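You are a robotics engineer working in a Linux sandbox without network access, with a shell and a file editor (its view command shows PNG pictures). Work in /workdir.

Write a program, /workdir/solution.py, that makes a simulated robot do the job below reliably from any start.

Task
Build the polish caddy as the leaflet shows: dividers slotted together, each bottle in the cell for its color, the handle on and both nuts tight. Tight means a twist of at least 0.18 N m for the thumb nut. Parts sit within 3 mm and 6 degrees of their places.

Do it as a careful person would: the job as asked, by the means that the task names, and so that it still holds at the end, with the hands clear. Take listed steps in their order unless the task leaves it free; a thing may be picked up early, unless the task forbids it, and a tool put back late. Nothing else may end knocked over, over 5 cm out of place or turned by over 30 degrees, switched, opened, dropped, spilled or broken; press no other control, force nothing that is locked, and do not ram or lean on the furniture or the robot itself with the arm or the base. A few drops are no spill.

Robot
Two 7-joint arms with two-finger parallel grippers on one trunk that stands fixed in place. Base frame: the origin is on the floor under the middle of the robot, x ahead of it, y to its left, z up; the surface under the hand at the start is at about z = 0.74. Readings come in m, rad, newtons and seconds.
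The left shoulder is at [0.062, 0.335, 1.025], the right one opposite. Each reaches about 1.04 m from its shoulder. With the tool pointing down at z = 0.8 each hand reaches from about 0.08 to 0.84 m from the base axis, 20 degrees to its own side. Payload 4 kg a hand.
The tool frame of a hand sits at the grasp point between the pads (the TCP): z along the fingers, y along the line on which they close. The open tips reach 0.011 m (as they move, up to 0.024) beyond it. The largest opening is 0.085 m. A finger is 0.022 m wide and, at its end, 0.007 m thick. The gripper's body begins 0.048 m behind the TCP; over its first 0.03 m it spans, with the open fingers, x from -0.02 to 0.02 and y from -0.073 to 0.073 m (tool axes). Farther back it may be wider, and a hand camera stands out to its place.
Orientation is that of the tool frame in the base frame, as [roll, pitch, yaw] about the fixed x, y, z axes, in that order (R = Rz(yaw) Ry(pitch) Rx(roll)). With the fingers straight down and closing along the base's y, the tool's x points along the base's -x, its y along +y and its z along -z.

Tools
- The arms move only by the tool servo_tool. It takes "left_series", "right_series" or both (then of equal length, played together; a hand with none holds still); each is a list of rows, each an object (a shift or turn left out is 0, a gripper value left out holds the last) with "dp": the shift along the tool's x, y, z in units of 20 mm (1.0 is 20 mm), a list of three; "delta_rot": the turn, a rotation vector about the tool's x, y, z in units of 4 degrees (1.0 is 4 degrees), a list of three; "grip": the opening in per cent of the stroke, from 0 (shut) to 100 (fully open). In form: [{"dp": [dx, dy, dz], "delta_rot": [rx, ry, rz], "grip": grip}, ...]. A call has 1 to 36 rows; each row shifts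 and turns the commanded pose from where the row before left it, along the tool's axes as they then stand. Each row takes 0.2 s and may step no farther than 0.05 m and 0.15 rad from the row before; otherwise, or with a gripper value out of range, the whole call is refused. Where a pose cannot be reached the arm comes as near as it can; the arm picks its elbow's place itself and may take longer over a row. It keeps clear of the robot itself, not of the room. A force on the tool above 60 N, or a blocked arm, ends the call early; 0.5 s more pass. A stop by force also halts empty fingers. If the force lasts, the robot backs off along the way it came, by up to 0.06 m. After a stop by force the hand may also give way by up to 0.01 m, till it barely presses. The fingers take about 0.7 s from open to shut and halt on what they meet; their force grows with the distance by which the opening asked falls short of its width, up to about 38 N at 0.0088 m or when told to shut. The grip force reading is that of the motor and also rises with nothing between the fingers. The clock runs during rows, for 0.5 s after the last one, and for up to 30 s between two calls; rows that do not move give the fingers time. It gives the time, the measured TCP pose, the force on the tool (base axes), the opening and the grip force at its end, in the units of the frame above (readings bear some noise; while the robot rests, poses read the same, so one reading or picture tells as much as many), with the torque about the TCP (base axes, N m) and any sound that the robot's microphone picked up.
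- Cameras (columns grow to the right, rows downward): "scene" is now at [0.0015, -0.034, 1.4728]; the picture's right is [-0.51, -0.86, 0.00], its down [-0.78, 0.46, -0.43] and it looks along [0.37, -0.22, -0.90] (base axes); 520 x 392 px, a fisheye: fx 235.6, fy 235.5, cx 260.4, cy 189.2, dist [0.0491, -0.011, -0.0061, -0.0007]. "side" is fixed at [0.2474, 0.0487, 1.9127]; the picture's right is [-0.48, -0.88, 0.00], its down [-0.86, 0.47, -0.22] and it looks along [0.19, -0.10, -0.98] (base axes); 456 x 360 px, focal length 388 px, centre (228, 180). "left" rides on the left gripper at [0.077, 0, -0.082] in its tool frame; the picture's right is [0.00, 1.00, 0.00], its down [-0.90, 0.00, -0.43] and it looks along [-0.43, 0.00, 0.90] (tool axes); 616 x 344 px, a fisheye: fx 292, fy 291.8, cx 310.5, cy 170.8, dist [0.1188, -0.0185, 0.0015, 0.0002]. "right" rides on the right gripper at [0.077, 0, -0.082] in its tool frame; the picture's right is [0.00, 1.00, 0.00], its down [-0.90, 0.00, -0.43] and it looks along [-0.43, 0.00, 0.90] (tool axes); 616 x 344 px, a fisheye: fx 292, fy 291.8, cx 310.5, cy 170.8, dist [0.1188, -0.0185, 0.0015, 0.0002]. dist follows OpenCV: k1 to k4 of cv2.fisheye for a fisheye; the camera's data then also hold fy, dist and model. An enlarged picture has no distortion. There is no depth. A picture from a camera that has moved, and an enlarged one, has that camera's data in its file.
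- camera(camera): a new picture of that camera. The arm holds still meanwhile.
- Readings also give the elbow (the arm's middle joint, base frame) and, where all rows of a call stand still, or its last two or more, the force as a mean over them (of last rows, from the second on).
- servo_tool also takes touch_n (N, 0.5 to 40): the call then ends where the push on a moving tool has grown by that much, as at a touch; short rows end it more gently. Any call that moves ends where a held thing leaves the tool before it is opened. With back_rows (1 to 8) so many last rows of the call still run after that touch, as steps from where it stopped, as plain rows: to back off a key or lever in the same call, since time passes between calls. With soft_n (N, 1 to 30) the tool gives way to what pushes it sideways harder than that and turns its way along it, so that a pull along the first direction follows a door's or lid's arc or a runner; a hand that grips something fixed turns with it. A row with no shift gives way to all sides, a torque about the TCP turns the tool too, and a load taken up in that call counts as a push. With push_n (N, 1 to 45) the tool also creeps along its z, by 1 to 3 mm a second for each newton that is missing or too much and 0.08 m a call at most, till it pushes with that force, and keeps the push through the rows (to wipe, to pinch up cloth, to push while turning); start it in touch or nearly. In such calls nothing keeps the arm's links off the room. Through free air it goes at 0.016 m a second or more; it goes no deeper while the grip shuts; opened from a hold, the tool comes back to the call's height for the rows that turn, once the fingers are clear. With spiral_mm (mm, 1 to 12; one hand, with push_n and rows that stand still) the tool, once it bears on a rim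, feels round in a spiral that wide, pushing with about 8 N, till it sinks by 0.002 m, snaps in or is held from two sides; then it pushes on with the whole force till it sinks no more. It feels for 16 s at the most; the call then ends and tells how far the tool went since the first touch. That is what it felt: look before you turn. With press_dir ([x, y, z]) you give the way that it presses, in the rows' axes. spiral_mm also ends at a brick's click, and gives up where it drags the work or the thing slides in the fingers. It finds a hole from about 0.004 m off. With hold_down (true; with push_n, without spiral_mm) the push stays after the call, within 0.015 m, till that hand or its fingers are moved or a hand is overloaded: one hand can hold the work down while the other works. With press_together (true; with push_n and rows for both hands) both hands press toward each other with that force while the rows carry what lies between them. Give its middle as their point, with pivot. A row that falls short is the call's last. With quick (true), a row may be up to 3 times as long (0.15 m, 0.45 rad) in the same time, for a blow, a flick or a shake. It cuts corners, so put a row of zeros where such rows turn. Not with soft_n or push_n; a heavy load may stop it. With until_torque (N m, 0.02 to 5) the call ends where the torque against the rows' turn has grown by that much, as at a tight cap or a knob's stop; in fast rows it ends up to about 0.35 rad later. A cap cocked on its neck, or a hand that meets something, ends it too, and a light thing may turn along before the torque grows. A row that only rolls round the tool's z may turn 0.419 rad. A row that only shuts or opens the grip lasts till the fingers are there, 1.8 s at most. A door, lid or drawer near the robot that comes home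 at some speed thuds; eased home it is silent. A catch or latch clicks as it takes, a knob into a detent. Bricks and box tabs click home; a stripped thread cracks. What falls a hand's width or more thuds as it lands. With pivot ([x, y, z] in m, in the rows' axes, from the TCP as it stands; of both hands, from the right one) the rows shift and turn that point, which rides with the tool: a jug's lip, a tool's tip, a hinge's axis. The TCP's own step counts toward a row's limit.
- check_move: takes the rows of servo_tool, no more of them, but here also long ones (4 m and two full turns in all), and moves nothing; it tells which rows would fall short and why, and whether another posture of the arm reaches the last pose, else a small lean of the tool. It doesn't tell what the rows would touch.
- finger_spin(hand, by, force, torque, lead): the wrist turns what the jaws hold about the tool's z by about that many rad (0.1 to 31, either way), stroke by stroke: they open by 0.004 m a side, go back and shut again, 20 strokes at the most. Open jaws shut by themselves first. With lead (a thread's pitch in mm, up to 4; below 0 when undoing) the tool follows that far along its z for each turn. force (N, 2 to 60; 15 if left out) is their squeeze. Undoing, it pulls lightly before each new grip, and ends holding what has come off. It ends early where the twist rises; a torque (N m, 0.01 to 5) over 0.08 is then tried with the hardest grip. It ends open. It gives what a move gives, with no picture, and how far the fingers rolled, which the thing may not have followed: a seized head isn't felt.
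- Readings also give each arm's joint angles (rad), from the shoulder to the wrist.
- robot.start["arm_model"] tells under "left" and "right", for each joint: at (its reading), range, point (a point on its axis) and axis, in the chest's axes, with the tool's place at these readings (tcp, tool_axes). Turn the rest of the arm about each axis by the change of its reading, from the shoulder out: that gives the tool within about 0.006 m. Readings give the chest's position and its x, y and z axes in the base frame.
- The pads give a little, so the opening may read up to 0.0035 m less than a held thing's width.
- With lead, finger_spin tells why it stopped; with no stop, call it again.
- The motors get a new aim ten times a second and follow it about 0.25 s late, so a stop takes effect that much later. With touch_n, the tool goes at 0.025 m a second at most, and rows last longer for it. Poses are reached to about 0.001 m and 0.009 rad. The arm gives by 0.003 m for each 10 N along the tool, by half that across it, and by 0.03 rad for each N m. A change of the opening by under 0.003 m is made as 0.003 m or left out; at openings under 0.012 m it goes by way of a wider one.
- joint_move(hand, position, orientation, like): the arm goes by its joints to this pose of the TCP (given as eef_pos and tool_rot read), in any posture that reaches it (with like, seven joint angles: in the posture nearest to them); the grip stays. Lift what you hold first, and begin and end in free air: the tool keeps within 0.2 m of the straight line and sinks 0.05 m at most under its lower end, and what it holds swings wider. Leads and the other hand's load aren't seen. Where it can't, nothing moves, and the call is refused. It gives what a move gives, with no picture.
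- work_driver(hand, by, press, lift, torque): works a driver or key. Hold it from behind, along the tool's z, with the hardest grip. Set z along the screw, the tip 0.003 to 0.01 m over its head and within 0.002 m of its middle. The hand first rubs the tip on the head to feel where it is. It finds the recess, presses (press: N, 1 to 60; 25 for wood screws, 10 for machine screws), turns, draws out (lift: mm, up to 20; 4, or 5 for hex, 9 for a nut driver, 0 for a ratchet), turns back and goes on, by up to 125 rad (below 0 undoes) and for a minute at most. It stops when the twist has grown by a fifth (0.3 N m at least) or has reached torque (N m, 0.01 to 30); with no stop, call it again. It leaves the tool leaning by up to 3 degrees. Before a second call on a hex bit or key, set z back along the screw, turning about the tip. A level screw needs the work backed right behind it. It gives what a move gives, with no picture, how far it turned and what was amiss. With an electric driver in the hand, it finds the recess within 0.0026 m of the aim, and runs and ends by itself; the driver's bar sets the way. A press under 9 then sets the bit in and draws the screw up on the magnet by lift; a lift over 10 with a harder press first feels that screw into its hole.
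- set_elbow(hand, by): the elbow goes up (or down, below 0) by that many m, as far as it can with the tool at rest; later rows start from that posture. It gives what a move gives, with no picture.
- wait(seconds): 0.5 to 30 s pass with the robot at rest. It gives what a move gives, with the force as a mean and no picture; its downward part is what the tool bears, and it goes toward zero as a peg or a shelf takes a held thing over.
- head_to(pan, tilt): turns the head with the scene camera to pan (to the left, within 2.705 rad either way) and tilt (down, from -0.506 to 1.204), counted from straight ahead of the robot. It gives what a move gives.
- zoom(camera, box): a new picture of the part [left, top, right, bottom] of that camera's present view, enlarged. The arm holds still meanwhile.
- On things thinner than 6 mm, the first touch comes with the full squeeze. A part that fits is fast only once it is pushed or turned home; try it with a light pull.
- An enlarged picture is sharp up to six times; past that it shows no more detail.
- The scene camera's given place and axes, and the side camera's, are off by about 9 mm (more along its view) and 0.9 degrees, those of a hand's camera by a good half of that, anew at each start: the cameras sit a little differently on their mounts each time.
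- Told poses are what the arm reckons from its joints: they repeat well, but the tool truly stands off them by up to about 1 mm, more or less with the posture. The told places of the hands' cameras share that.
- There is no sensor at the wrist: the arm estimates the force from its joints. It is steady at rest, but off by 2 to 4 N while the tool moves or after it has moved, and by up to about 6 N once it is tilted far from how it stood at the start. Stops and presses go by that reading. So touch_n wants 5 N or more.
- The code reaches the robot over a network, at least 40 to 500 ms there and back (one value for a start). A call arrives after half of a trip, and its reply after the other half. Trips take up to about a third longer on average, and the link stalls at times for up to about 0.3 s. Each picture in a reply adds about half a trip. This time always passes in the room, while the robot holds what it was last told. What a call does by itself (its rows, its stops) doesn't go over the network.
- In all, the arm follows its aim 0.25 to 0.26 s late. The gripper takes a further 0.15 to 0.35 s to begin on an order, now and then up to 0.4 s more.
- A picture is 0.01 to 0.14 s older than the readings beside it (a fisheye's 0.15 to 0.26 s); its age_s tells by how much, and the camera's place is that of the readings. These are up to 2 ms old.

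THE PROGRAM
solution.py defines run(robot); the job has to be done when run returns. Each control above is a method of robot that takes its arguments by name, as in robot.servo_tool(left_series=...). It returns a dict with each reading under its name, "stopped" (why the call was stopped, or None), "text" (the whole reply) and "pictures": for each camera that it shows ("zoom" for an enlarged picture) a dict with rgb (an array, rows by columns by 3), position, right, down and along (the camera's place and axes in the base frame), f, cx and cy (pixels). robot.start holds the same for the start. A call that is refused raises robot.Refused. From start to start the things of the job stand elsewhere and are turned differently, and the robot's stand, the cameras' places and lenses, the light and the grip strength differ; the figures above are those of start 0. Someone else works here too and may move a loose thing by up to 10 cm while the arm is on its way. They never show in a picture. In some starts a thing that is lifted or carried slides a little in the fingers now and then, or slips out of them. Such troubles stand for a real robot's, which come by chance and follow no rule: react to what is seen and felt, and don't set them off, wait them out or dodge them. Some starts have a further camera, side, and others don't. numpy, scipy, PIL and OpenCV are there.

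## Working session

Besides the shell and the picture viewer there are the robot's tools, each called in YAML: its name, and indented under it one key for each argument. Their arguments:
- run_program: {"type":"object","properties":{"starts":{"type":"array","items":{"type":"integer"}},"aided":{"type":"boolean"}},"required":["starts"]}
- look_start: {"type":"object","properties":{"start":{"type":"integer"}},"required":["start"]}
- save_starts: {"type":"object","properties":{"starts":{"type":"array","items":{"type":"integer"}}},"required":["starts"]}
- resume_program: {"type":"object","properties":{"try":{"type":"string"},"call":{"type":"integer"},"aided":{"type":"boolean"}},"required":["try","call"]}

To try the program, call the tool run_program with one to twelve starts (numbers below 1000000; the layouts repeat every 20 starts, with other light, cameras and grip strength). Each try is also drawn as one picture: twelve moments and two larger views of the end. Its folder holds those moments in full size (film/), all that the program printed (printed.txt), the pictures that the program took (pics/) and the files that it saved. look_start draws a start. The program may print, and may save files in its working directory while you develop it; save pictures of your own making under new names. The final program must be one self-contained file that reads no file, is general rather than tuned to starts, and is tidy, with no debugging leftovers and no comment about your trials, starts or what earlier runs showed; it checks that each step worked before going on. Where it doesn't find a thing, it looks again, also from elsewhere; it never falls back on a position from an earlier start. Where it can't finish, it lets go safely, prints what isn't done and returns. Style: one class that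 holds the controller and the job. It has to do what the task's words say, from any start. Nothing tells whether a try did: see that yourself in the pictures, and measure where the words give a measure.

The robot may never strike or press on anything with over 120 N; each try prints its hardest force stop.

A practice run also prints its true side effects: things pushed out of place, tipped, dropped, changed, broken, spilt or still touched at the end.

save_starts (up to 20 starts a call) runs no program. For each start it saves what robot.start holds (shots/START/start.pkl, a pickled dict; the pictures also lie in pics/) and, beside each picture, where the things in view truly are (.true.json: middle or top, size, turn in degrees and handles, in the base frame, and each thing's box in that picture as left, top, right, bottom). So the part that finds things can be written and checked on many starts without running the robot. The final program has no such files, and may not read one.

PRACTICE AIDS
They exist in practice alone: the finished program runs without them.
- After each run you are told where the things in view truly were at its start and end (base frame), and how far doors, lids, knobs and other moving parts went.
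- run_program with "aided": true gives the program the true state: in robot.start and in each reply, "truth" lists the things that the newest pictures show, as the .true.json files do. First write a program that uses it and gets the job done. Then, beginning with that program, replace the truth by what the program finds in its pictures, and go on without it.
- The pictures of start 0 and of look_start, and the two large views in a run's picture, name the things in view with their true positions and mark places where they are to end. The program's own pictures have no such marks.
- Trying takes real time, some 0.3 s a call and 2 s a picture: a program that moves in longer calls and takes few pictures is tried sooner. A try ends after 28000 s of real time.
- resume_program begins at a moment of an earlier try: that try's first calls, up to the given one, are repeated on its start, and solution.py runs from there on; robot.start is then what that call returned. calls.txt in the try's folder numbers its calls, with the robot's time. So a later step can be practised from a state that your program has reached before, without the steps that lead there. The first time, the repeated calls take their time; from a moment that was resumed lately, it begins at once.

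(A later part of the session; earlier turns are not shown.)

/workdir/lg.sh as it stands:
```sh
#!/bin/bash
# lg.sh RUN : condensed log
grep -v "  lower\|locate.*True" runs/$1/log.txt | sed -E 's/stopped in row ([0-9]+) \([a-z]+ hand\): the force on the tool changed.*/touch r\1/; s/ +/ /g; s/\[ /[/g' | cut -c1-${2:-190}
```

run_program:
  starts: [4,6,7,8,9,10,11,13]
  aided: true

```text
start 4: the program ran to its end; ended at 2277 s after 1288 calls; force stops 0; side effects: none; picture: runs/028_start4/film.png
truly, at the start (base frame, m): caddy base middle [0.584, -0.019, 0.759], turned 94.0 degrees; long divider middle [0.604, 0.298, 0.767], turned -81.0 degrees; short divider middle [0.546, 0.348, 0.767], turned -81.0 degrees; short divider middle [0.563, 0.233, 0.767], turned -81.0 degrees; short divider middle [0.496, 0.34, 0.767], turned -81.0 degrees; short divider middle [0.514, 0.226, 0.767], turned -81.0 degrees; gel polish bottle middle [0.577, -0.535, 0.778], turned -70.0 degrees; gel polish bottle middle [0.695, -0.226, 0.778], turned 66.0 degrees; gel polish bottle middle [0.485, -0.412, 0.778], turned 79.0 degrees; gel polish bottle middle [0.462, -0.028, 0.778], turned -126.0 degrees; gel polish bottle middle [0.417, -0.366, 0.778], turned -117.0 degrees; gel polish bottle middle [0.636, -0.396, 0.778], turned -39.0 degrees; gel polish bottle middle [0.456, -0.088, 0.778], turned 69.0 degrees; gel polish bottle middle [0.492, -0.328, 0.778], turned -33.0 degrees; gel polish bottle middle [0.488, -0.259, 0.778], turned 172.0 degrees; gel polish bottle middle [0.389, -0.011, 0.778], turned 110.0 degrees
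truly, at the end (base frame, m): caddy base middle [0.583, -0.019, 0.759], turned 94.0 degrees; long divider middle [0.583, -0.019, 0.773], turned 94.0 degrees; short divider middle [0.626, -0.048, 0.78], turned 154.0 degrees; short divider middle [0.457, -0.007, 0.743], turned 177.0 degrees; short divider middle [0.496, 0.34, 0.767], turned -82.0 degrees; short divider middle [0.433, 0.03, 0.741], turned -172.0 degrees; gel polish bottle middle [0.577, -0.535, 0.778], turned -70.0 degrees; gel polish bottle middle [0.695, -0.226, 0.778], turned 66.0 degrees; gel polish bottle middle [0.485, -0.412, 0.778], turned 79.0 degrees; gel polish bottle middle [0.6, 0.023, 0.792], turned -119.0 degrees; gel polish bottle middle [0.417, -0.366, 0.778], turned -117.0 degrees; gel polish bottle middle [0.636, -0.396, 0.778], turned -39.0 degrees; gel polish bottle middle [0.456, -0.088, 0.778], turned 69.0 degrees; gel polish bottle middle [0.492, -0.328, 0.778], turned -33.0 degrees; gel polish bottle middle [0.56, 0.02, 0.792], turned -160.0 degrees; gel polish bottle middle [0.389, -0.011, 0.778], turned 110.0 degrees

start 6: the program ran to its end; ended at 436 s after 239 calls; force stops 0; side effects: none; picture: runs/028_start6/film.png
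truly, at the start (base frame, m): caddy base middle [0.624, -0.059, 0.759], turned 88.0 degrees; long divider middle [0.704, 0.343, 0.767], turned -88.0 degrees; short divider middle [0.652, 0.399, 0.767], turned -88.0 degrees; short divider middle [0.657, 0.283, 0.767], turned -88.0 degrees; short divider middle [0.602, 0.397, 0.767], turned -88.0 degrees; short divider middle [0.607, 0.281, 0.767], turned -88.0 degrees; gel polish bottle middle [0.66, -0.323, 0.778], turned -35.0 degrees; gel polish bottle middle [0.758, -0.276, 0.778], turned -166.0 degrees; gel polish bottle middle [0.583, -0.43, 0.778], turned 152.0 degrees; gel polish bottle middle [0.532, -0.26, 0.778], turned -178.0 degrees; gel polish bottle middle [0.511, -0.005, 0.778], turned 111.0 degrees; gel polish bottle middle [0.76, -0.432, 0.778], turned -70.0 degrees; gel polish bottle middle [0.863, -0.099, 0.778], turned -149.0 degrees; gel polish bottle middle [0.468, -0.108, 0.778], turned -14.0 degrees; gel polish bottle middle [0.515, -0.476, 0.778], turned 84.0 degrees; gel polish bottle middle [0.449, -0.463, 0.778], turned -137.0 degrees
truly, at the end (base frame, m): caddy base middle [0.624, -0.059, 0.759], turned 88.0 degrees; long divider middle [0.605, -0.068, 0.768], turned -92.0 degrees; short divider middle [0.652, 0.399, 0.767], turned -88.0 degrees; short divider middle [0.657, 0.283, 0.767], turned -88.0 degrees; short divider middle [0.602, 0.397, 0.767], turned -88.0 degrees; short divider middle [0.607, 0.281, 0.767], turned -88.0 degrees; gel polish bottle middle [0.66, -0.323, 0.778], turned -35.0 degrees; gel polish bottle middle [0.758, -0.276, 0.778], turned -166.0 degrees; gel polish bottle middle [0.583, -0.43, 0.778], turned 152.0 degrees; gel polish bottle middle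 [0.532, -0.26, 0.778], turned -178.0 degrees; gel polish bottle middle [0.511, -0.005, 0.778], turned 111.0 degrees; gel polish bottle middle [0.76, -0.432, 0.778], turned -70.0 degrees; gel polish bottle middle [0.863, -0.099, 0.778], turned -149.0 degrees; gel polish bottle middle [0.468, -0.108, 0.778], turned -14.0 degrees; gel polish bottle middle [0.515, -0.476, 0.778], turned 84.0 degrees; gel polish bottle middle [0.449, -0.463, 0.778], turned -137.0 degrees

start 7: the program ran to its end; ended at 2150 s after 1098 calls; force stops 0; side effects: none; picture: runs/028_start7/film.png
truly, at the start (base frame, m): caddy base middle [0.471, 0.056, 0.759], turned 83.0 degrees; long divider middle [0.501, 0.371, 0.767], turned -92.0 degrees; short divider middle [0.453, 0.431, 0.767], turned -92.0 degrees; short divider middle [0.449, 0.315, 0.767], turned -92.0 degrees; short divider middle [0.403, 0.432, 0.767], turned -92.0 degrees; short divider middle [0.399, 0.317, 0.767], turned -92.0 degrees; gel polish bottle middle [0.414, -0.307, 0.778], turned 134.0 degrees; gel polish bottle middle [0.48, -0.335, 0.778], turned 166.0 degrees; gel polish bottle middle [0.488, -0.226, 0.778], turned -107.0 degrees; gel polish bottle middle [0.314, -0.411, 0.778], turned -63.0 degrees; gel polish bottle middle [0.387, -0.388, 0.778], turned -164.0 degrees; gel polish bottle middle [0.346, -0.188, 0.778], turned 95.0 degrees; gel polish bottle middle [0.562, -0.474, 0.778], turned -146.0 degrees; gel polish bottle middle [0.634, -0.208, 0.778], turned 21.0 degrees; gel polish bottle middle [0.406, -0.473, 0.778], turned 148.0 degrees; gel polish bottle middle [0.352, -0.247, 0.778], turned 81.0 degrees
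truly, at the end (base frame, m): caddy base middle [0.471, 0.056, 0.759], turned 83.0 degrees; long divider middle [0.471, 0.056, 0.773], turned 83.0 degrees; short divider middle [0.468, 0.036, 0.773], turned 173.0 degrees; short divider middle [0.463, -0.004, 0.773], turned 173.0 degrees; short divider middle [0.403, 0.433, 0.767], turned -92.0 degrees; short divider middle [0.431, 0.409, 0.755], turned -92.0 degrees; gel polish bottle middle [0.414, -0.307, 0.778], turned 134.0 degrees; gel polish bottle middle [0.48, -0.335, 0.778], turned 166.0 degrees; gel polish bottle middle [0.488, -0.226, 0.778], turned -107.0 degrees; gel polish bottle middle [0.314, -0.411, 0.778], turned -63.0 degrees; gel polish bottle middle [0.502, 0.133, 0.792], turned -83.0 degrees; gel polish bottle middle [0.346, -0.188, 0.778], turned 95.0 degrees; gel polish bottle middle [0.562, -0.474, 0.778], turned -146.0 degrees; gel polish bottle middle [0.634, -0.208, 0.778], turned 21.0 degrees; gel polish bottle middle [0.457, 0.099, 0.792], turned 83.0 degrees; gel polish bottle middle [0.352, -0.247, 0.778], turned 81.0 degrees

start 8: the program ran to its end; ended at 1380 s after 823 calls; force stops 0; side effects: none; picture: runs/028_start8/film.png
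truly, at the start (base frame, m): caddy base middle [0.58, -0.028, 0.759], turned -94.0 degrees; long divider middle [0.587, 0.384, 0.767], turned -54.0 degrees; short divider middle [0.513, 0.401, 0.767], turned -54.0 degrees; short divider middle [0.582, 0.308, 0.767], turned -54.0 degrees; short divider middle [0.472, 0.371, 0.767], turned -54.0 degrees; short divider middle [0.541, 0.278, 0.767], turned -54.0 degrees; gel polish bottle middle [0.482, -0.228, 0.778], turned 36.0 degrees; gel polish bottle middle [0.483, -0.067, 0.778], turned -117.0 degrees; gel polish bottle middle [0.496, -0.385, 0.778], turned 144.0 degrees; gel polish bottle middle [0.521, -0.488, 0.778], turned -87.0 degrees; gel polish bottle middle [0.658, -0.266, 0.778], turned 100.0 degrees; gel polish bottle middle [0.371, -0.188, 0.778], turned -120.0 degrees; gel polish bottle middle [0.714, -0.249, 0.778], turned 68.0 degrees; gel polish bottle middle [0.564, -0.308, 0.778], turned 23.0 degrees; gel polish bottle middle [0.444, -0.481, 0.778], turned -113.0 degrees; gel polish bottle middle [0.738, -0.432, 0.778], turned 70.0 degrees
truly, at the end (base frame, m): caddy base middle [0.58, -0.028, 0.759], turned -94.0 degrees; long divider middle [0.58, -0.028, 0.773], turned 86.0 degrees; short divider middle [0.581, -0.008, 0.773], turned 176.0 degrees; short divider middle [0.584, 0.031, 0.773], turned 176.0 degrees; short divider middle [0.472, 0.371, 0.767], turned -53.0 degrees; short divider middle [0.518, 0.26, 0.747], turned -53.0 degrees; gel polish bottle middle [0.482, -0.228, 0.778], turned 36.0 degrees; gel polish bottle middle [0.562, 0.014, 0.792], turned -95.0 degrees; gel polish bottle middle [0.496, -0.385, 0.778], turned 144.0 degrees; gel polish bottle middle [0.521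, -0.488, 0.778], turned -87.0 degrees; gel polish bottle middle [0.658, -0.266, 0.778], turned 100.0 degrees; gel polish bottle middle [0.371, -0.188, 0.778], turned -120.0 degrees; gel polish bottle middle [0.714, -0.249, 0.778], turned 68.0 degrees; gel polish bottle middle [0.564, -0.308, 0.778], turned 23.0 degrees; gel polish bottle middle [0.596, -0.069, 0.792], turned -72.0 degrees; gel polish bottle middle [0.738, -0.432, 0.778], turned 70.0 degrees

start 9: the program ran to its end; ended at 2408 s after 1442 calls; force stops 0; side effects: none; picture: runs/028_start9/film.png
truly, at the start (base frame, m): caddy base middle [0.471, -0.166, 0.759], turned -88.0 degrees; long divider middle [0.424, 0.189, 0.767], turned -97.0 degrees; short divider middle [0.382, 0.253, 0.767], turned -97.0 degrees; short divider middle [0.367, 0.138, 0.767], turned -97.0 degrees; short divider middle [0.332, 0.259, 0.767], turned -97.0 degrees; short divider middle [0.318, 0.144, 0.767], turned -97.0 degrees; gel polish bottle middle [0.33, -0.527, 0.778], turned -98.0 degrees; gel polish bottle middle [0.485, -0.61, 0.778], turned -130.0 degrees; gel polish bottle middle [0.733, -0.207, 0.778], turned 111.0 degrees; gel polish bottle middle [0.523, -0.405, 0.778], turned 18.0 degrees; gel polish bottle middle [0.445, -0.494, 0.778], turned 2.0 degrees; gel polish bottle middle [0.315, -0.3, 0.778], turned -14.0 degrees; gel polish bottle middle [0.375, -0.268, 0.778], turned -44.0 degrees; gel polish bottle middle [0.395, -0.389, 0.778], turned 131.0 degrees; gel polish bottle middle [0.305, -0.638, 0.778], turned 67.0 degrees; gel polish bottle middle [0.58, -0.523, 0.778], turned 90.0 degrees
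truly, at the end (base frame, m): caddy base middle [0.471, -0.166, 0.759], turned -88.0 degrees; long divider middle [0.47, -0.166, 0.773], turned 92.0 degrees; short divider middle [0.532, -0.158, 0.772], turned 151.0 degrees; short divider middle [0.469, -0.107, 0.773], turned -178.0 degrees; short divider middle [0.332, 0.259, 0.767], turned -97.0 degrees; short divider middle [0.471, -0.187, 0.773], turned 2.0 degrees; gel polish bottle middle [0.33, -0.527, 0.778], turned -98.0 degrees; gel polish bottle middle [0.485, -0.61, 0.778], turned -130.0 degrees; gel polish bottle middle [0.733, -0.207, 0.778], turned 111.0 degrees; gel polish bottle middle [0.45, -0.206, 0.792], turned 74.0 degrees; gel polish bottle middle [0.445, -0.494, 0.778], turned 2.0 degrees; gel polish bottle middle [0.315, -0.3, 0.778], turned -14.0 degrees; gel polish bottle middle [0.375, -0.268, 0.778], turned -44.0 degrees; gel polish bottle middle [0.395, -0.389, 0.778], turned 131.0 degrees; gel polish bottle middle [0.492, -0.208, 0.792], turned 148.0 degrees; gel polish bottle middle [0.58, -0.523, 0.778], turned 90.0 degrees

start 10: the program ran to its end; ended at 1671 s after 1150 calls; force stops 0; side effects: none; picture: runs/028_start10/film.png
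truly, at the start (base frame, m): caddy base middle [0.527, -0.141, 0.759], turned -93.0 degrees; long divider middle [0.567, 0.234, 0.767], turned -67.0 degrees; short divider middle [0.498, 0.268, 0.767], turned -67.0 degrees; short divider middle [0.543, 0.161, 0.767], turned -67.0 degrees; short divider middle [0.452, 0.249, 0.767], turned -67.0 degrees; short divider middle [0.497, 0.142, 0.767], turned -67.0 degrees; gel polish bottle middle [0.619, -0.43, 0.778], turned -90.0 degrees; gel polish bottle middle [0.625, -0.491, 0.778], turned -113.0 degrees; gel polish bottle middle [0.576, -0.673, 0.778], turned 145.0 degrees; gel polish bottle middle [0.377, -0.5, 0.778], turned 26.0 degrees; gel polish bottle middle [0.657, -0.368, 0.778], turned 83.0 degrees; gel polish bottle middle [0.524, -0.509, 0.778], turned 81.0 degrees; gel polish bottle middle [0.73, -0.228, 0.778], turned 43.0 degrees; gel polish bottle middle [0.4, -0.329, 0.778], turned -38.0 degrees; gel polish bottle middle [0.444, -0.477, 0.778], turned -82.0 degrees; gel polish bottle middle [0.412, -0.148, 0.778], turned 46.0 degrees
truly, at the end (base frame, m): caddy base middle [0.528, -0.141, 0.759], turned -93.0 degrees; long divider middle [0.527, -0.141, 0.773], turned 87.0 degrees; short divider middle [0.529, -0.121, 0.773], turned -3.0 degrees; short divider middle [0.531, -0.081, 0.773], turned -4.0 degrees; short divider middle [0.451, 0.248, 0.767], turned -67.0 degrees; short divider middle [0.526, -0.161, 0.773], turned 177.0 degrees; gel polish bottle middle [0.619, -0.43, 0.778], turned -90.0 degrees; gel polish bottle middle [0.51, -0.099, 0.792], turned -64.0 degrees; gel polish bottle middle [0.576, -0.673, 0.778], turned 145.0 degrees; gel polish bottle middle [0.377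, -0.5, 0.778], turned 26.0 degrees; gel polish bottle middle [0.657, -0.368, 0.778], turned 83.0 degrees; gel polish bottle middle [0.524, -0.509, 0.778], turned 81.0 degrees; gel polish bottle middle [0.73, -0.228, 0.778], turned 43.0 degrees; gel polish bottle middle [0.545, -0.143, 0.792], turned -75.0 degrees; gel polish bottle middle [0.444, -0.477, 0.778], turned -82.0 degrees; gel polish bottle middle [0.412, -0.148, 0.778], turned 46.0 degrees

start 11: the program ran to its end; ended at 1801 s after 916 calls; force stops 0; side effects: none; picture: runs/028_start11/film.png
truly, at the start (base frame, m): caddy base middle [0.55, 0.059, 0.759], turned -96.0 degrees; long divider middle [0.631, 0.421, 0.767], turned -83.0 degrees; short divider middle [0.574, 0.473, 0.767], turned -83.0 degrees; short divider middle [0.588, 0.357, 0.767], turned -83.0 degrees; short divider middle [0.525, 0.467, 0.767], turned -83.0 degrees; short divider middle [0.538, 0.352, 0.767], turned -83.0 degrees; gel polish bottle middle [0.413, -0.026, 0.778], turned -151.0 degrees; gel polish bottle middle [0.803, -0.168, 0.778], turned 96.0 degrees; gel polish bottle middle [0.487, -0.263, 0.778], turned -30.0 degrees; gel polish bottle middle [0.725, -0.18, 0.778], turned 137.0 degrees; gel polish bottle middle [0.511, -0.354, 0.778], turned -13.0 degrees; gel polish bottle middle [0.399, -0.09, 0.778], turned 79.0 degrees; gel polish bottle middle [0.685, -0.324, 0.778], turned -123.0 degrees; gel polish bottle middle [0.413, -0.249, 0.778], turned 121.0 degrees; gel polish bottle middle [0.539, -0.152, 0.778], turned -176.0 degrees; gel polish bottle middle [0.566, -0.244, 0.778], turned -115.0 degrees
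truly, at the end (base frame, m): caddy base middle [0.55, 0.059, 0.759], turned -96.0 degrees; long divider middle [0.55, 0.059, 0.773], turned 84.0 degrees; short divider middle [0.476, 0.083, 0.763], turned 170.0 degrees; short divider middle [0.6, 0.361, 0.758], turned -83.0 degrees; short divider middle [0.524, 0.467, 0.767], turned -83.0 degrees; short divider middle [0.549, 0.039, 0.773], turned 174.0 degrees; gel polish bottle middle [0.413, -0.026, 0.778], turned -151.0 degrees; gel polish bottle middle [0.534, 0.102, 0.792], turned 112.0 degrees; gel polish bottle middle [0.487, -0.263, 0.778], turned -30.0 degrees; gel polish bottle middle [0.725, -0.18, 0.778], turned 137.0 degrees; gel polish bottle middle [0.511, -0.354, 0.778], turned -13.0 degrees; gel polish bottle middle [0.399, -0.09, 0.778], turned 79.0 degrees; gel polish bottle middle [0.574, 0.097, 0.792], turned -84.0 degrees; gel polish bottle middle [0.413, -0.249, 0.778], turned 121.0 degrees; gel polish bottle middle [0.539, -0.152, 0.778], turned -176.0 degrees; gel polish bottle middle [0.566, -0.244, 0.778], turned -115.0 degrees

start 13: the program ran to its end; ended at 295 s after 154 calls; force stops 0; side effects: none; picture: runs/028_start13/film.png
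truly, at the start (base frame, m): caddy base middle [0.55, -0.028, 0.759], turned 89.0 degrees; long divider middle [0.597, 0.29, 0.767], turned -104.0 degrees; short divider middle [0.562, 0.359, 0.767], turned -104.0 degrees; short divider middle [0.534, 0.246, 0.767], turned -104.0 degrees; short divider middle [0.513, 0.371, 0.767], turned -104.0 degrees; short divider middle [0.486, 0.258, 0.767], turned -104.0 degrees; gel polish bottle middle [0.372, -0.473, 0.778], turned -90.0 degrees; gel polish bottle middle [0.549, -0.48, 0.778], turned 139.0 degrees; gel polish bottle middle [0.355, -0.235, 0.778], turned 59.0 degrees; gel polish bottle middle [0.434, -0.106, 0.778], turned -174.0 degrees; gel polish bottle middle [0.526, -0.285, 0.778], turned 111.0 degrees; gel polish bottle middle [0.409, -0.568, 0.778], turned 69.0 degrees; gel polish bottle middle [0.741, -0.138, 0.778], turned -152.0 degrees; gel polish bottle middle [0.463, -0.3, 0.778], turned -55.0 degrees; gel polish bottle middle [0.519, -0.41, 0.778], turned -111.0 degrees; gel polish bottle middle [0.725, -0.059, 0.778], turned -175.0 degrees
truly, at the end (base frame, m): caddy base middle [0.55, -0.028, 0.759], turned 89.0 degrees; long divider middle [0.586, 0.28, 0.759], turned -100.0 degrees; short divider middle [0.562, 0.359, 0.767], turned -104.0 degrees; short divider middle [0.535, 0.246, 0.767], turned -104.0 degrees; short divider middle [0.514, 0.37, 0.767], turned -104.0 degrees; short divider middle [0.486, 0.258, 0.767], turned -104.0 degrees; gel polish bottle middle [0.372, -0.473, 0.778], turned -90.0 degrees; gel polish bottle middle [0.549, -0.48, 0.778], turned 139.0 degrees; gel polish bottle middle [0.355, -0.235, 0.778], turned 59.0 degrees; gel polish bottle middle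 [0.434, -0.106, 0.778], turned -174.0 degrees; gel polish bottle middle [0.526, -0.285, 0.778], turned 111.0 degrees; gel polish bottle middle [0.409, -0.568, 0.778], turned 69.0 degrees; gel polish bottle middle [0.741, -0.138, 0.778], turned -152.0 degrees; gel polish bottle middle [0.463, -0.3, 0.778], turned -55.0 degrees; gel polish bottle middle [0.519, -0.41, 0.778], turned -111.0 degrees; gel polish bottle middle [0.725, -0.059, 0.778], turned -175.0 degrees
```

```bash
cd /workdir && cat > lg2.sh <<'E'
#!/bin/bash
./lg.sh $1 ${2:-125} | grep -v "confirm .* True\|gauge ok\|touch r\|^ rest\|lettering\|inspect\|joint_move\|calibrate\|SURVEY\|pick True\|sits True\|LOST" | awk '{k=$0; gsub(/[0-9.#-]+/,"",k); if (k==p2 || k==p1 || k==p3|| k==p4) {n++; if(n>2) next} else n=0; p4=p3; p3=p2; p2=p1; p1=k; print}'
E
chmod +x lg2.sh; for s in 4 6 13 7; do echo "=== $s"; ./lg2.sh 028_start$s | awk '/PLAN.*(bottle|nut)/{exit} {print}'; done
```

```text
=== 4
PLAN #50 t77 long divider at (603.8,298.9,8.0,-81.5) left g4/9 w3 lean 0 effort 3.2 
INJECT long divider base (586.7,-7.3,95.3,-85.5)
 TRUTH 64 long divider [0.57, -0.006, 0.769] -81.0 91
 rummage long divider True (588.5,-2.8,28.7,99.0) tilt 90 on base 62s
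PLAN #84 t143 long divider at (588.5,-2.8,28.7,99.0) NONE
 #84 DOUBT
 rummage long divider True (588.4,-2.8,28.6,99.0) tilt 89 on base 47s
PLAN #98 t143 long divider at (588.4,-2.8,28.6,99.0) left g83/9 w38 lean 7 effort 48.1 handover (475.5,14.6,260.8,0.0) tilt 4
 [14] #116 sees True 0.82/550 [-0.55 -0.42 0.51 1.4 -0.11 0.37]
 [15] #121 sees True 0.87/595 [0.67 -0.99 -0.17 -1.59 0.01 -0.04]
PLAN #135 t253 long divider at (409.3,-457.3,359.6,-101.8) right g4/9 w3 lean 30 effort 1.6 
 #164 insert True height -0.6
 TRUTH 165 long divider [0.583, -0.019, 0.773] 94.0 0
DONE long divider
 TRAVEL right True [-1.4 3.12 0.01 0.51 -0.04 0.04] [-36. 19. 17. 79. -28. 102. -50.]
PLAN #179 t305 short divider 1 at (563.9,234.6,8.0,-81.4) left g4/18 w3 lean 0 effort 5.0 
INJECT short divider 1 here (567.8,235.1,73.4,-81.3)
 TRUTH 195 short divider [0.53, 0.249, 0.755] -82.0 70
 rummage short divider 1 True (505.5,251.0,22.6,-80.1) tilt 67 on rack 43s
PLAN #213 t346 short divider 1 at (505.5,251.0,22.6,-80.1) left g98/18 w38 lean 24 effort 51.3 handover (444.0,14.6,260.8,0.0
 #222 DOUBT
 #224 pick False 0.01
 rummage short divider 1 True (580.2,235.0,54.0,-42.7) tilt 118 on rack 59s
PLAN #242 t398 short divider 1 at (580.2,235.0,54.0,-42.7) left g85/18 w38 lean 32 effort 38.2 handover (437.7,10.4,261.3,-13
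PLAN #298 t504 short divider 1 at (585.6,311.5,38.0,93.9) NONE
 #298 SHOVE
 #304 shoved
 #304 DOUBT
 rummage short divider 1 True (604.1,278.7,19.6,108.1) tilt 43 on rack 48s
PLAN #322 t555 short divider 1 at (604.1,278.7,19.6,108.1) left g4/18 w3 lean 43 effort 10.3 
 #332 DOUBT
 #334 pick False 0.01
 rummage short divider 1 True (607.1,278.3,17.1,110.8) tilt 45 on rack 36s
PLAN #352 t614 short divider 1 at (607.1,278.3,17.1,110.8) left g12/18 w3 lean 43 effort 16.6 
PLAN #412 t724 short divider 1 at (610.3,278.0,14.1,107.9) NONE
 #412 SHOVE
 #418 shoved
 #418 DOUBT
 rummage short divider 1 True (545.4,349.3,45.7,-81.2) tilt 161 on rack 41s
PLAN #436 t776 short divider 1 at (545.4,349.3,45.7,-81.2) NONE
 #436 SHOVE
 #436 shoved
 #436 DOUBT
 rummage short divider 1 False (545.4,349.3,45.7,-81.2) tilt 161 on None 41s
 rummage short divider 1 True (544.9,349.5,46.5,-81.7) tilt 161 on rack 28s
PLAN #464 t832 short divider 1 at (544.9,349.5,46.5,-81.7) NONE
 #464 SHOVE
 #464 shoved
 #464 DOUBT
 rummage short divider 1 True (545.2,351.8,45.5,-81.6) tilt 161 on rack 46s
PLAN #478 t832 short divider 1 at (545.2,351.8,45.5,-81.6) NONE
 #478 SHOVE
 #478 shoved
 #478 DOUBT
GAVEUP short divider 1 the short divider 1 does not go into its place
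PLAN #483 t832 short divider 2 at (546.3,349.3,8.0,-81.6) left g4/18 w3 lean 0 effort 4.9 
 TRUTH 493 short divider [0.51, 0.225, 0.767] -82.0 11
INJECT short divider 2 base (595.7,-26.1,94.8,4.3)
 TRUTH 498 short divider [0.58, -0.016, 0.793] 17.0 94
 rummage short divider 2 True (548.5,329.2,22.5,98.3) tilt 105 on rack 41s
PLAN #516 t915 short divider 2 at (548.5,329.2,22.5,98.3) NONE
 #516 SHOVE
 #522 shoved
 #522 DOUBT
 rummage short divider 2 True (548.8,330.3,21.2,98.3) tilt 93 on rack 45s
PLAN #540 t963 short divider 2 at (548.8,330.3,21.2,98.3) NONE
 #540 SHOVE
 #546 shoved
 #546 DOUBT
 rummage short divider 2 True (497.9,290.0,14.3,98.0) tilt 32 on rack 47s
PLAN #564 t1011 short divider 2 at (497.9,290.0,14.3,98.0) right g3/18 w3 lean 34 effort 14.4 
 #575 DOUBT
 #577 pick False 0.01
 TRAVEL right True [-0.46 -3.07 0.16 0.03 0.02 -0.11] [-36. 20. 16. 77. -28. 103. -51.]
 rummage short divider 2 True (498.2,290.9,14.0,97.5) tilt 32 on rack 56s
PLAN #596 t1075 short divider 2 at (498.2,290.9,14.0,97.5) left g13/18 w3 lean 32 effort 22.9 
 TRAVEL left False [9.73 -15.69 9.64 -0.09 0.12 -0.35] [52. 24. 45. 142. 39. -15. 26.]
 #598 pick False 0.0112
PLAN #606 t1119 short divider 2 at (497.8,290.8,14.0,97.6) left g16/18 w3 lean 46 effort 38.6 stop (716.0,334.0,0.0,0.0) tilt
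 TRAVEL left False [-14. -24.67 9.25 -0.02 0.27 0.33] [-63. 49. -58. 139. 13. -11. 101.]
 #608 pick False 0.0104
PLAN #617 t1143 short divider 2 at (497.8,290.7,14.0,97.6) left g1/18 w3 lean 46 effort 41.3 stop (726.1,302.0,14.3,-82.4) ti
 TRAVEL left False [13.25 26.2 8.93 0.04 -0.14 -0.42] [-70. 65. -78. 139. -61. -24. -3.]
 #619 pick False 0.0112
PLAN #627 t1162 short divider 2 at (498.0,290.8,14.0,97.6) left g39/18 w3 lean 49 effort 42.7 stop (716.0,334.0,0.0,0.0) tilt
 #637 DOUBT
 #639 pick False 0.01
 rummage short divider 2 True (497.6,290.7,14.5,97.9) tilt 32 on rack 39s
PLAN #657 t1196 short divider 2 at (497.6,290.7,14.5,97.9) right g4/18 w3 lean 32 effort 18.8 
 #667 DOUBT
 #669 pick False 0.01
PLAN #719 t1319 short divider 2 at (497.1,290.5,14.1,98.0) left g16/18 w3 lean 44 effort 35.5 stop (716.0,334.0,0.0,0.0) tilt
 TRAVEL left False [-12.87 -25.73 10.13 -0.13 -0.33 -0.01] [-66. 56. -70. 139. -50. -17. 162.]
 #721 pick False 0.0112
PLAN #729 t1365 short divider 2 at (498.5,291.9,14.1,98.1) left g37/18 w3 lean 36 effort 37.0 stop (716.0,334.0,0.0,0.0) tilt
 #738 DOUBT
 #740 pick False 0.01
GAVEUP short divider 2 the short divider 2 does not go into its place
PLAN #749 t1397 short divider 3 at (512.0,226.6,8.0,-81.5) left g4/18 w3 lean 0 effort 4.7 
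INJECT short divider 3 here (519.1,225.6,60.0,-81.5)
 TRUTH 765 short divider [0.531, 0.232, 0.759] -76.0 71
 rummage short divider 3 False (519.2,225.9,100.4,-81.5) tilt 20 on None 40s
 rummage short divider 3 False (519.2,225.9,100.4,-81.5) tilt 20 on None 29s
 rummage short divider 3 False (519.2,225.9,100.4,-81.5) tilt 20 on None 33s
 rummage short divider 3 True (550.3,232.7,11.3,-76.0) tilt 72 on rack 30s
PLAN #825 t1524 short divider 3 at (550.3,232.7,11.3,-76.0) NONE
 #825 SHOVE
 TRUTH 830 short divider [0.512, 0.382, 0.755] -82.0 71
 #831 shoved
 #831 DOUBT
 rummage short divider 3 True (529.7,386.9,12.7,99.4) tilt 74 on rack 30s
PLAN #849 t1568 short divider 3 at (529.7,386.9,12.7,99.4) left g50/18 w38 lean 16 effort 38.7 handover (463.7,11.7,263.1,-30
 [150] #868 sees True 0.55/389 [2.45 -3.62 1.04 -7.61 -0.08 1.43]
 [151] #873 sees True 0.50/369 [0.11 -2.22 0.47 -4.2 0.04 -0.16]
 #875 DOUBT
 #877 pick False 0.0148
PLAN #886 t1662 short divider 3 at (381.2,504.5,347.4,100.7) left g50/18 w38 lean 34 effort 35.7 handover (456.0,17.0,263.1,0
 [153] #893 sees True 0.85/360 [-1.1 4.25 0.17 6.11 0.15 -0.26]
 [154] #898 sees True 0.76/380 [0.12 0.08 0.01 -0.63 -0.02 -0.3 ]
 #900 DOUBT
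 #902 pick False 0.0148
PLAN #911 t1705 short divider 3 at (381.5,505.7,351.9,100.7) left g50/18 w38 lean 33 effort 35.7 handover (463.7,11.7,263.1,-
 [156] #918 sees True 0.77/372 [0.11 1.23 0.41 3.92 -0.1 -0.5 ]
 [157] #923 sees True 0.68/378 [0.23 -0.25 -0.11 -0.72 -0.06 0.2 ]
 #925 DOUBT
 #927 pick False 0.0148
PLAN #936 t1752 short divider 3 at (382.4,506.3,354.5,99.8) left g50/18 w38 lean 33 effort 35.8 handover (446.7,17.7,263.1,30
 #937 t1761 left z317.9 hd30 w26.8 F[1.7, -0.8, -4.5] T[-0.34, -0.32, -0.27] stopped in row 16 (left hand): the held thing le
 TRUTH 937 short divider [0.452, 0.021, 0.752] 149.0 82
 TRUTH 937 short divider [0.43, 0.037, 0.746] -167.0 95
 TRAVEL left False [1.06 2.15 -0.37 -0.22 0.06 0.08] [1. 6. -32. 115. -38. 27. -32.]
 TRUTH 938 short divider [0.429, 0.037, 0.741] -167.0 90
 rummage short divider 3 True (440.9,5.3,6.5,149.5) tilt 80 on None 26s
PLAN #954 t1768 short divider 3 at (440.9,5.3,6.5,149.5) NONE
 #954 DOUBT
 rummage short divider 3 True (441.0,5.3,6.5,149.6) tilt 80 on None 28s
PLAN #968 t1768 short divider 3 at (441.0,5.3,6.5,149.6) NONE
GAVEUP short divider 3 the short divider 3 does not go into its place
=== 6
PLAN #50 t74 long divider at (707.2,345.3,8.0,-87.8) left g5/9 w3 lean 10 effort 4.3 
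INJECT long divider base (605.4,-61.1,93.2,-92.0)
 TRUTH 65 long divider [0.619, -0.069, 0.768] -92.0 90
 rummage long divider True (601.7,-68.4,29.0,87.8) tilt 92 on base 79s
PLAN #84 t137 long divider at (601.7,-68.4,29.0,87.8) right g95/9 w38 lean 8 effort 50.4 handover (452.6,-16.6,259.8,37.1) ti
 TRUTH 93 long divider [0.604, -0.068, 0.768] -92.0 90
 #93 DOUBT
 #95 pick False 0.0101
 rummage long divider True (585.9,-66.4,28.2,-92.2) tilt 90 on base 42s
PLAN #113 t190 long divider at (585.9,-66.4,28.2,-92.2) NONE
 #113 DOUBT
 rummage long divider True (586.0,-66.4,28.1,87.8) tilt 90 on base 35s
GAVEUP long divider the long divider does not go into its place
END 190.2 239 855.8235676288605
=== 13
PLAN #50 t78 long divider at (597.9,290.9,8.0,-104.2) left g4/9 w3 lean 0 effort 3.0 
INJECT long divider table (604.9,289.6,72.1,76.4)
 TRUTH 66 long divider [0.586, 0.28, 0.759] -100.0 90
 rummage long divider False (604.4,289.4,112.2,76.4) tilt 20 on None 84s
 rummage long divider False (604.4,289.4,112.2,76.4) tilt 20 on None 24s
 rummage long divider False (604.4,289.4,112.2,76.4) tilt 20 on None 44s
GAVEUP long divider the long divider is not to be found
END 282.5 154 476.48924016952515
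=== 7
PLAN #50 t85 long divider at (502.5,372.4,8.0,-92.2) left g4/9 w3 lean 0 effort 2.9 
INJECT long divider base (461.2,58.7,95.0,-97.5)
 TRUTH 66 long divider [0.477, 0.055, 0.779] 81.0 90
 rummage long divider True (458.9,58.4,40.7,-99.5) tilt 92 on base 80s
PLAN #84 t161 long divider at (458.9,58.4,40.7,-99.5) left g85/9 w38 lean 2 effort 37.9 handover (445.2,14.6,260.8,0.0) tilt 
 [10] #103 sees True 0.86/612 [0.19 -1.68 -0.08 -2.43 0.11 -0.3 ]
 [11] #108 sees True 0.88/626 [-0.09 0.35 0.24 0.4 -0.01 -0.15]
PLAN #122 t258 long divider at (411.1,-469.3,363.8,-102.1) right g4/9 w3 lean 30 effort 1.4 
 #145 insert False height 6.7
 #167 insert True height 0.0
 TRUTH 168 long divider [0.471, 0.055, 0.773] 83.0 0
DONE long divider
PLAN #182 t337 short divider 1 at (449.9,316.8,8.0,-92.1) left g13/18 w3 lean 0 effort 4.8 
INJECT short divider 1 here (444.0,315.7,83.9,-91.5)
 TRUTH 198 short divider [0.485, 0.308, 0.757] -92.0 64
 rummage short divider 1 True (496.7,307.2,14.1,-91.3) tilt 84 on rack 51s
PLAN #216 t386 short divider 1 at (496.7,307.2,14.1,-91.3) NONE
 #216 SHOVE
 TRUTH 221 short divider [0.482, 0.473, 0.755] -92.0 71
 #222 shoved
 #222 DOUBT
 rummage short divider 1 True (465.3,473.6,8.8,89.2) tilt 72 on rack 46s
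PLAN #240 t444 short divider 1 at (465.3,473.6,8.8,89.2) left g98/18 w38 lean 19 effort 37.5 handover (444.0,14.6,260.8,0.0) 
 [33] #259 sees True 0.69/335 [-0.34 -1.38 -0.34 -1.08 -0.34 -2.51]
 [34] #264 sees True 0.76/335 [0.32 0.32 -0.32 0.32 0.16 -0.13]
PLAN #278 t538 short divider 1 at (401.3,-519.3,333.0,-101.9) right g4/18 w3 lean 30 effort 3.2 
 #307 insert True height 0.7
 TRUTH 308 short divider [0.463, -0.004, 0.773] 173.0 0
DONE short divider 1
PLAN #322 t596 short divider 2 at (454.0,433.0,8.0,-92.1) left g13/18 w3 lean 0 effort 4.6 
INJECT short divider 2 base (460.6,53.1,93.7,-7.4)
 TRUTH 336 short divider [0.413, 0.074, 0.769] 174.0 90
 TRUTH 337 short divider [0.4, 0.075, 0.764] 173.0 90
 rummage short divider 2 True (398.1,56.3,24.7,-7.6) tilt 90 on None 39s
PLAN #356 t643 short divider 2 at (398.1,56.3,24.7,-7.6) right g99/18 w38 lean 32 effort 37.1 handover (456.0,-14.6,260.8,0.0
 #366 DOUBT
 #368 pick False 0.0099
 rummage short divider 2 True (400.6,58.8,24.9,-7.6) tilt 90 on None 40s
PLAN #386 t710 short divider 2 at (400.6,58.8,24.9,-7.6) left g98/18 w38 lean 33 effort 38.1 handover (444.0,14.6,260.8,0.0) 
 TRUTH 397 short divider [0.405, 0.079, 0.765] 173.0 90
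 #397 DOUBT
 #399 pick False 0.0099
 rummage short divider 2 True (403.5,59.6,25.8,-7.6) tilt 90 on None 53s
PLAN #418 t786 short divider 2 at (403.5,59.6,25.8,-7.6) right g99/18 w38 lean 35 effort 45.4 handover (456.0,-14.6,260.8,0.0
 TRUTH 421 short divider [0.359, 0.105, 0.748] 171.0 90
 TRUTH 422 short divider [0.356, 0.108, 0.741] 174.0 90
 [59] #423 confirm short divider 2 False 0.00/288 moved [-0. 0. -0.]
 [60] #426 confirm short divider 2 False 0.01/399 moved [-0. 0. -0.]
 #426 pick False 0.0459
 [61] #435 confirm short divider 2 False 0.06/165 moved [-0. 0. -0.]
 rummage short divider 2 True (354.7,89.3,1.5,-6.1) tilt 90 on None 47s
PLAN #444 t843 short divider 2 at (354.7,89.3,1.5,-6.1) right g105/18 w38 lean 0 effort 35.0 handover (444.0,-14.6,260.8,0.0)
 [68] #463 sees True 0.71/353 [-1.21 0.32 -0.52 0.41 0.31 0.06]
 [69] #468 sees True 0.77/320 [0.07 -0.04 -0.18 0.26 0.01 0.03]
PLAN #482 t940 short divider 2 at (405.5,487.2,336.6,100.4) left g4/18 w3 lean 32 effort 3.2 
 #511 insert True height 0.7
 TRUTH 512 short divider [0.468, 0.036, 0.773] 173.0 0
DONE short divider 2
PLAN #526 t1002 short divider 3 at (400.0,318.5,8.0,-92.1) left g13/18 w3 lean 0 effort 4.8 
INJECT short divider 3 here (406.0,316.0,86.5,-91.9)
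 TRUTH 541 short divider [0.431, 0.31, 0.756] -95.0 70
 rummage short divider 3 True (412.7,311.9,11.1,-93.0) tilt 71 on rack 46s
PLAN #560 t1050 short divider 3 at (412.7,311.9,11.1,-93.0) NONE
 #560 SHOVE
 TRUTH 565 short divider [0.43, 0.409, 0.757] -92.0 78
 #566 shoved
 #566 DOUBT
 rummage short divider 3 True (415.2,388.3,11.2,89.0) tilt 58 on rack 54s
PLAN #584 t1109 short divider 3 at (415.2,388.3,11.2,89.0) NONE
 #584 SHOVE
 #590 shoved
 #590 DOUBT
 rummage short divider 3 True (481.3,325.1,47.0,-88.3) tilt 159 on rack 45s
PLAN #608 t1169 short divider 3 at (481.3,325.1,47.0,-88.3) left g44/18 w3 lean 56 effort 49.7 handover (443.4,11.5,266.0,-60
 [91] #615 confirm rack False 0.17/36 moved [0. 0. -0.]
 #620 DOUBT
 #622 pick False 0.0099
 rummage short divider 3 True (479.8,362.0,57.2,75.3) tilt 141 on rack 43s
PLAN #640 t1229 short divider 3 at (479.8,362.0,57.2,75.3) right g26/18 w3 lean 56 effort 41.0 handover (456.0,-10.4,258.2,-6
 #650 DOUBT
 #652 pick False 0.0099
PLAN #670 t1296 short divider 3 at (494.5,350.4,11.1,87.8) left g13/18 w3 lean 18 effort 5.4 
 #679 DOUBT
 #681 pick False 0.0099
 rummage short divider 3 True (495.4,348.7,7.1,87.8) tilt 16 on rack 49s
PLAN #699 t1352 short divider 3 at (495.4,348.7,7.1,87.8) left g13/18 w3 lean 16 effort 6.0 
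 #708 DOUBT
PLAN #728 t1418 short divider 3 at (500.4,416.5,39.2,-92.1) NONE
 #728 SHOVE
 #734 shoved
 #734 DOUBT
 rummage short divider 3 True (500.7,417.6,39.6,-91.9) tilt 145 on rack 40s
PLAN #752 t1474 short divider 3 at (500.7,417.6,39.6,-91.9) NONE
 #752 SHOVE
 #758 shoved
 #758 DOUBT
 rummage short divider 3 True (500.4,396.8,38.3,88.0) tilt 145 on rack 38s
PLAN #776 t1527 short divider 3 at (500.4,396.8,38.3,88.0) NONE
 #776 SHOVE
 #782 shoved
 #782 DOUBT
 rummage short divider 3 True (501.8,395.1,35.6,88.0) tilt 145 on rack 33s
PLAN #800 t1582 short divider 3 at (501.8,395.1,35.6,88.0) NONE
 #800 SHOVE
 #806 shoved
 #806 DOUBT
 rummage short divider 3 True (502.0,393.1,34.7,88.0) tilt 145 on rack 28s
PLAN #824 t1635 short divider 3 at (502.0,393.1,34.7,88.0) NONE
 #824 SHOVE
 #830 shoved
 #830 DOUBT
GAVEUP short divider 3 the short divider 3 does not go into its place
```

```bash
cd /workdir && for s in 8 9 10 11; do echo "=== $s"; ./lg2.sh 028_start$s 110 | grep "INJECT\|DONE\|GAVEUP\|SHOVE\|rummage\|TRUTH" | awk '/INJECT.*(bottle|nut)/{exit} {print}' | awk '/rummage/{n++; if(n>4) next} /INJECT/{n=0} /SHOVE/{if(n>4) next} {print}'; done; grep -c "DONE.*\(bottle\|nut\)" runs/028_*/log.txt; grep -h "GAVEUP.*\(bottle\|nut\)" runs/028_*/log.txt; grep -h "held thing left" runs/028_*/log.txt | cut -c1-60
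```

```text
=== 8
INJECT long divider here (591.4,389.7,58.6,-53.5)
 TRUTH 66 long divider [0.61, 0.397, 0.755] -34.0 76
 rummage long divider True (619.8,414.0,9.7,-34.1) tilt 76 on None 71s
 TRUTH 152 long divider [0.58, -0.028, 0.773] 86.0 0
DONE long divider
INJECT short divider 1 here (574.2,303.7,88.4,-53.4)
 TRUTH 181 short divider [0.558, 0.301, 0.755] -53.0 71
 rummage short divider 1 True (541.4,293.5,10.7,-53.3) tilt 71 on rack 47s
 #200 SHOVE
 TRUTH 205 short divider [0.468, 0.422, 0.755] -53.0 71
 rummage short divider 1 True (453.4,413.0,8.2,127.0) tilt 72 on rack 58s
 TRUTH 292 short divider [0.583, 0.032, 0.773] 176.0 0
DONE short divider 1
INJECT short divider 2 base (597.7,5.5,94.6,-3.4)
 TRUTH 321 short divider [0.615, -0.016, 0.784] -14.0 87
 rummage short divider 2 True (619.3,4.0,42.6,165.9) tilt 87 on base 48s
 TRUTH 402 short divider [0.581, -0.008, 0.773] 176.0 0
DONE short divider 2
INJECT short divider 3 here (544.9,282.1,61.2,-53.5)
 TRUTH 432 short divider [0.518, 0.26, 0.747] -53.0 107
 rummage short divider 3 True (532.0,271.3,11.6,-53.2) tilt 106 on None 55s
 rummage short divider 3 True (532.0,271.2,11.8,-53.2) tilt 106 on None 41s
GAVEUP short divider 3 the short divider 3 does not go into its place
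=== 9
INJECT long divider table (325.3,-112.2,61.8,82.8)
 TRUTH 66 long divider [0.309, -0.109, 0.741] -96.0 90
 rummage long divider True (326.9,-109.4,1.5,-95.6) tilt 90 on None 78s
 TRUTH 203 long divider [0.47, -0.166, 0.773] 92.0 0
DONE long divider
INJECT short divider 1 here (360.5,139.0,75.2,82.4)
 TRUTH 234 short divider [0.399, 0.143, 0.756] -98.0 69
 rummage short divider 1 True (371.8,149.0,29.8,82.7) tilt 128 on rack 60s
 #253 SHOVE
 TRUTH 258 short divider [0.415, 0.297, 0.755] -96.0 71
 rummage short divider 1 True (397.4,302.1,10.3,84.2) tilt 71 on rack 48s
 #277 SHOVE
 TRUTH 282 short divider [0.416, 0.315, 0.752] -94.0 73
 rummage short divider 1 True (399.1,317.6,8.2,85.8) tilt 73 on None 42s
 TRUTH 369 short divider [0.469, -0.106, 0.773] -178.0 0
DONE short divider 1
INJECT short divider 2 base (485.4,-140.8,95.7,1.7)
 TRUTH 399 short divider [0.531, -0.158, 0.772] 150.0 76
 rummage short divider 2 True (538.4,-139.7,28.2,150.2) tilt 76 on None 39s
 rummage short divider 2 True (538.5,-139.7,28.0,150.2) tilt 76 on None 48s
GAVEUP short divider 2 the short divider 2 does not go into its place
INJECT short divider 3 here (311.1,144.5,67.9,82.6)
 TRUTH 580 short divider [0.323, 0.111, 0.759] -134.0 90
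 rummage short divider 3 True (336.8,102.0,20.0,-133.9) tilt 90 on rack 39s
 TRUTH 1029 short divider [0.332, -0.145, 0.759] 0.0 180
 rummage short divider 3 True (331.0,-143.7,38.0,-179.9) tilt 180 on None 29s
 TRUTH 1145 short divider [0.471, -0.187, 0.773] 2.0 0
DONE short divider 3
=== 10
INJECT long divider here (571.7,237.1,77.5,-67.0)
 TRUTH 64 long divider [0.614, 0.259, 0.741] -62.0 90
 rummage long divider True (597.5,249.2,1.5,118.3) tilt 90 on None 73s
 TRUTH 103 long divider [0.464, 0.051, 0.745] -171.0 90
 TRUTH 104 long divider [0.464, 0.051, 0.741] -171.0 90
 rummage long divider True (466.4,32.2,1.5,9.3) tilt 90 on None 43s
 TRUTH 191 long divider [0.527, -0.14, 0.773] 87.0 0
DONE long divider
INJECT short divider 1 here (536.8,157.9,84.0,-67.2)
 TRUTH 220 short divider [0.521, 0.158, 0.756] -67.0 108
 rummage short divider 1 True (536.0,164.8,21.6,113.1) tilt 108 on rack 61s
 #239 SHOVE
 TRUTH 244 short divider [0.461, 0.298, 0.755] -67.0 108
 rummage short divider 1 True (476.7,305.1,20.5,113.1) tilt 108 on rack 56s
 TRUTH 302 short divider [0.687, 0.159, 0.741] -172.0 90
 rummage short divider 1 True (683.3,177.9,1.5,-171.7) tilt 90 on None 44s
 TRUTH 387 short divider [0.531, -0.081, 0.773] -3.0 0
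DONE short divider 1
INJECT short divider 2 base (532.7,-121.4,94.5,-3.5)
 TRUTH 416 short divider [0.533, -0.115, 0.801] -3.0 27
 rummage short divider 2 True (528.7,-122.8,44.1,-2.8) tilt 28 on base 53s
 TRUTH 526 short divider [0.529, -0.12, 0.773] -4.0 0
DONE short divider 2
INJECT short divider 3 here (501.4,143.4,74.0,112.8)
 TRUTH 557 short divider [0.475, 0.127, 0.754] -99.0 106
 rummage short divider 3 True (493.1,122.5,18.7,-99.3) tilt 105 on None 46s
 TRUTH 644 short divider [0.527, -0.161, 0.773] 177.0 0
DONE short divider 3
=== 11
INJECT long divider table (435.0,78.4,62.0,96.8)
 TRUTH 66 long divider [0.429, 0.077, 0.741] -77.0 90
 rummage long divider True (447.1,80.9,1.5,102.7) tilt 90 on None 72s
 TRUTH 152 long divider [0.55, 0.059, 0.773] 84.0 0
DONE long divider
INJECT short divider 1 here (581.6,355.9,61.2,-83.6)
 TRUTH 182 short divider [0.588, 0.36, 0.759] -89.0 90
 rummage short divider 1 False (580.5,356.3,100.7,-83.6) tilt 20 on None 56s
 rummage short divider 1 False (580.5,356.3,100.7,-83.6) tilt 20 on None 42s
 rummage short divider 1 False (580.5,356.3,100.7,-83.6) tilt 20 on None 48s
GAVEUP short divider 1 the short divider 1 is not to be found
INJECT short divider 2 base (539.4,98.3,94.8,-6.1)
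 TRUTH 289 short divider [0.469, 0.083, 0.762] 159.0 92
 rummage short divider 2 True (578.7,448.5,21.5,-83.9) tilt 93 on rack 42s
 #308 SHOVE
 rummage short divider 2 True (578.8,446.1,21.2,-83.7) tilt 93 on rack 40s
 #332 SHOVE
 rummage short divider 2 True (578.7,446.1,20.8,-83.9) tilt 93 on rack 41s
 #356 SHOVE
 TRUTH 361 short divider [0.599, 0.361, 0.758] -83.0 117
 rummage short divider 2 True (572.5,361.1,14.2,96.6) tilt 66 on rack 54s
 #380 SHOVE
GAVEUP short divider 2 the short divider 2 is not to be found
INJECT short divider 3 here (532.7,350.3,63.9,-83.0)
 TRUTH 495 short divider [0.537, 0.352, 0.759] -105.0 90
 rummage short divider 3 True (518.5,356.3,19.9,76.7) tilt 89 on rack 46s
 TRUTH 580 short divider [0.548, 0.039, 0.773] 174.0 0
DONE short divider 3
runs/028_start10/log.txt:3
runs/028_start11/log.txt:3
runs/028_start13/log.txt:0
runs/028_start4/log.txt:3
runs/028_start6/log.txt:0
runs/028_start7/log.txt:3
runs/028_start8/log.txt:3
runs/028_start9/log.txt:3
     #103 t191 right z369.1 hd30 w10.8 F[1.4, 0.4, 2.0] T[-0
     #302 t525 left z180.4 hd25 w0.0 F[-0.2, -2.0, 1.8] T[0.
     #937 t1761 left z317.9 hd30 w26.8 F[1.7, -0.8, -4.5] T[
```

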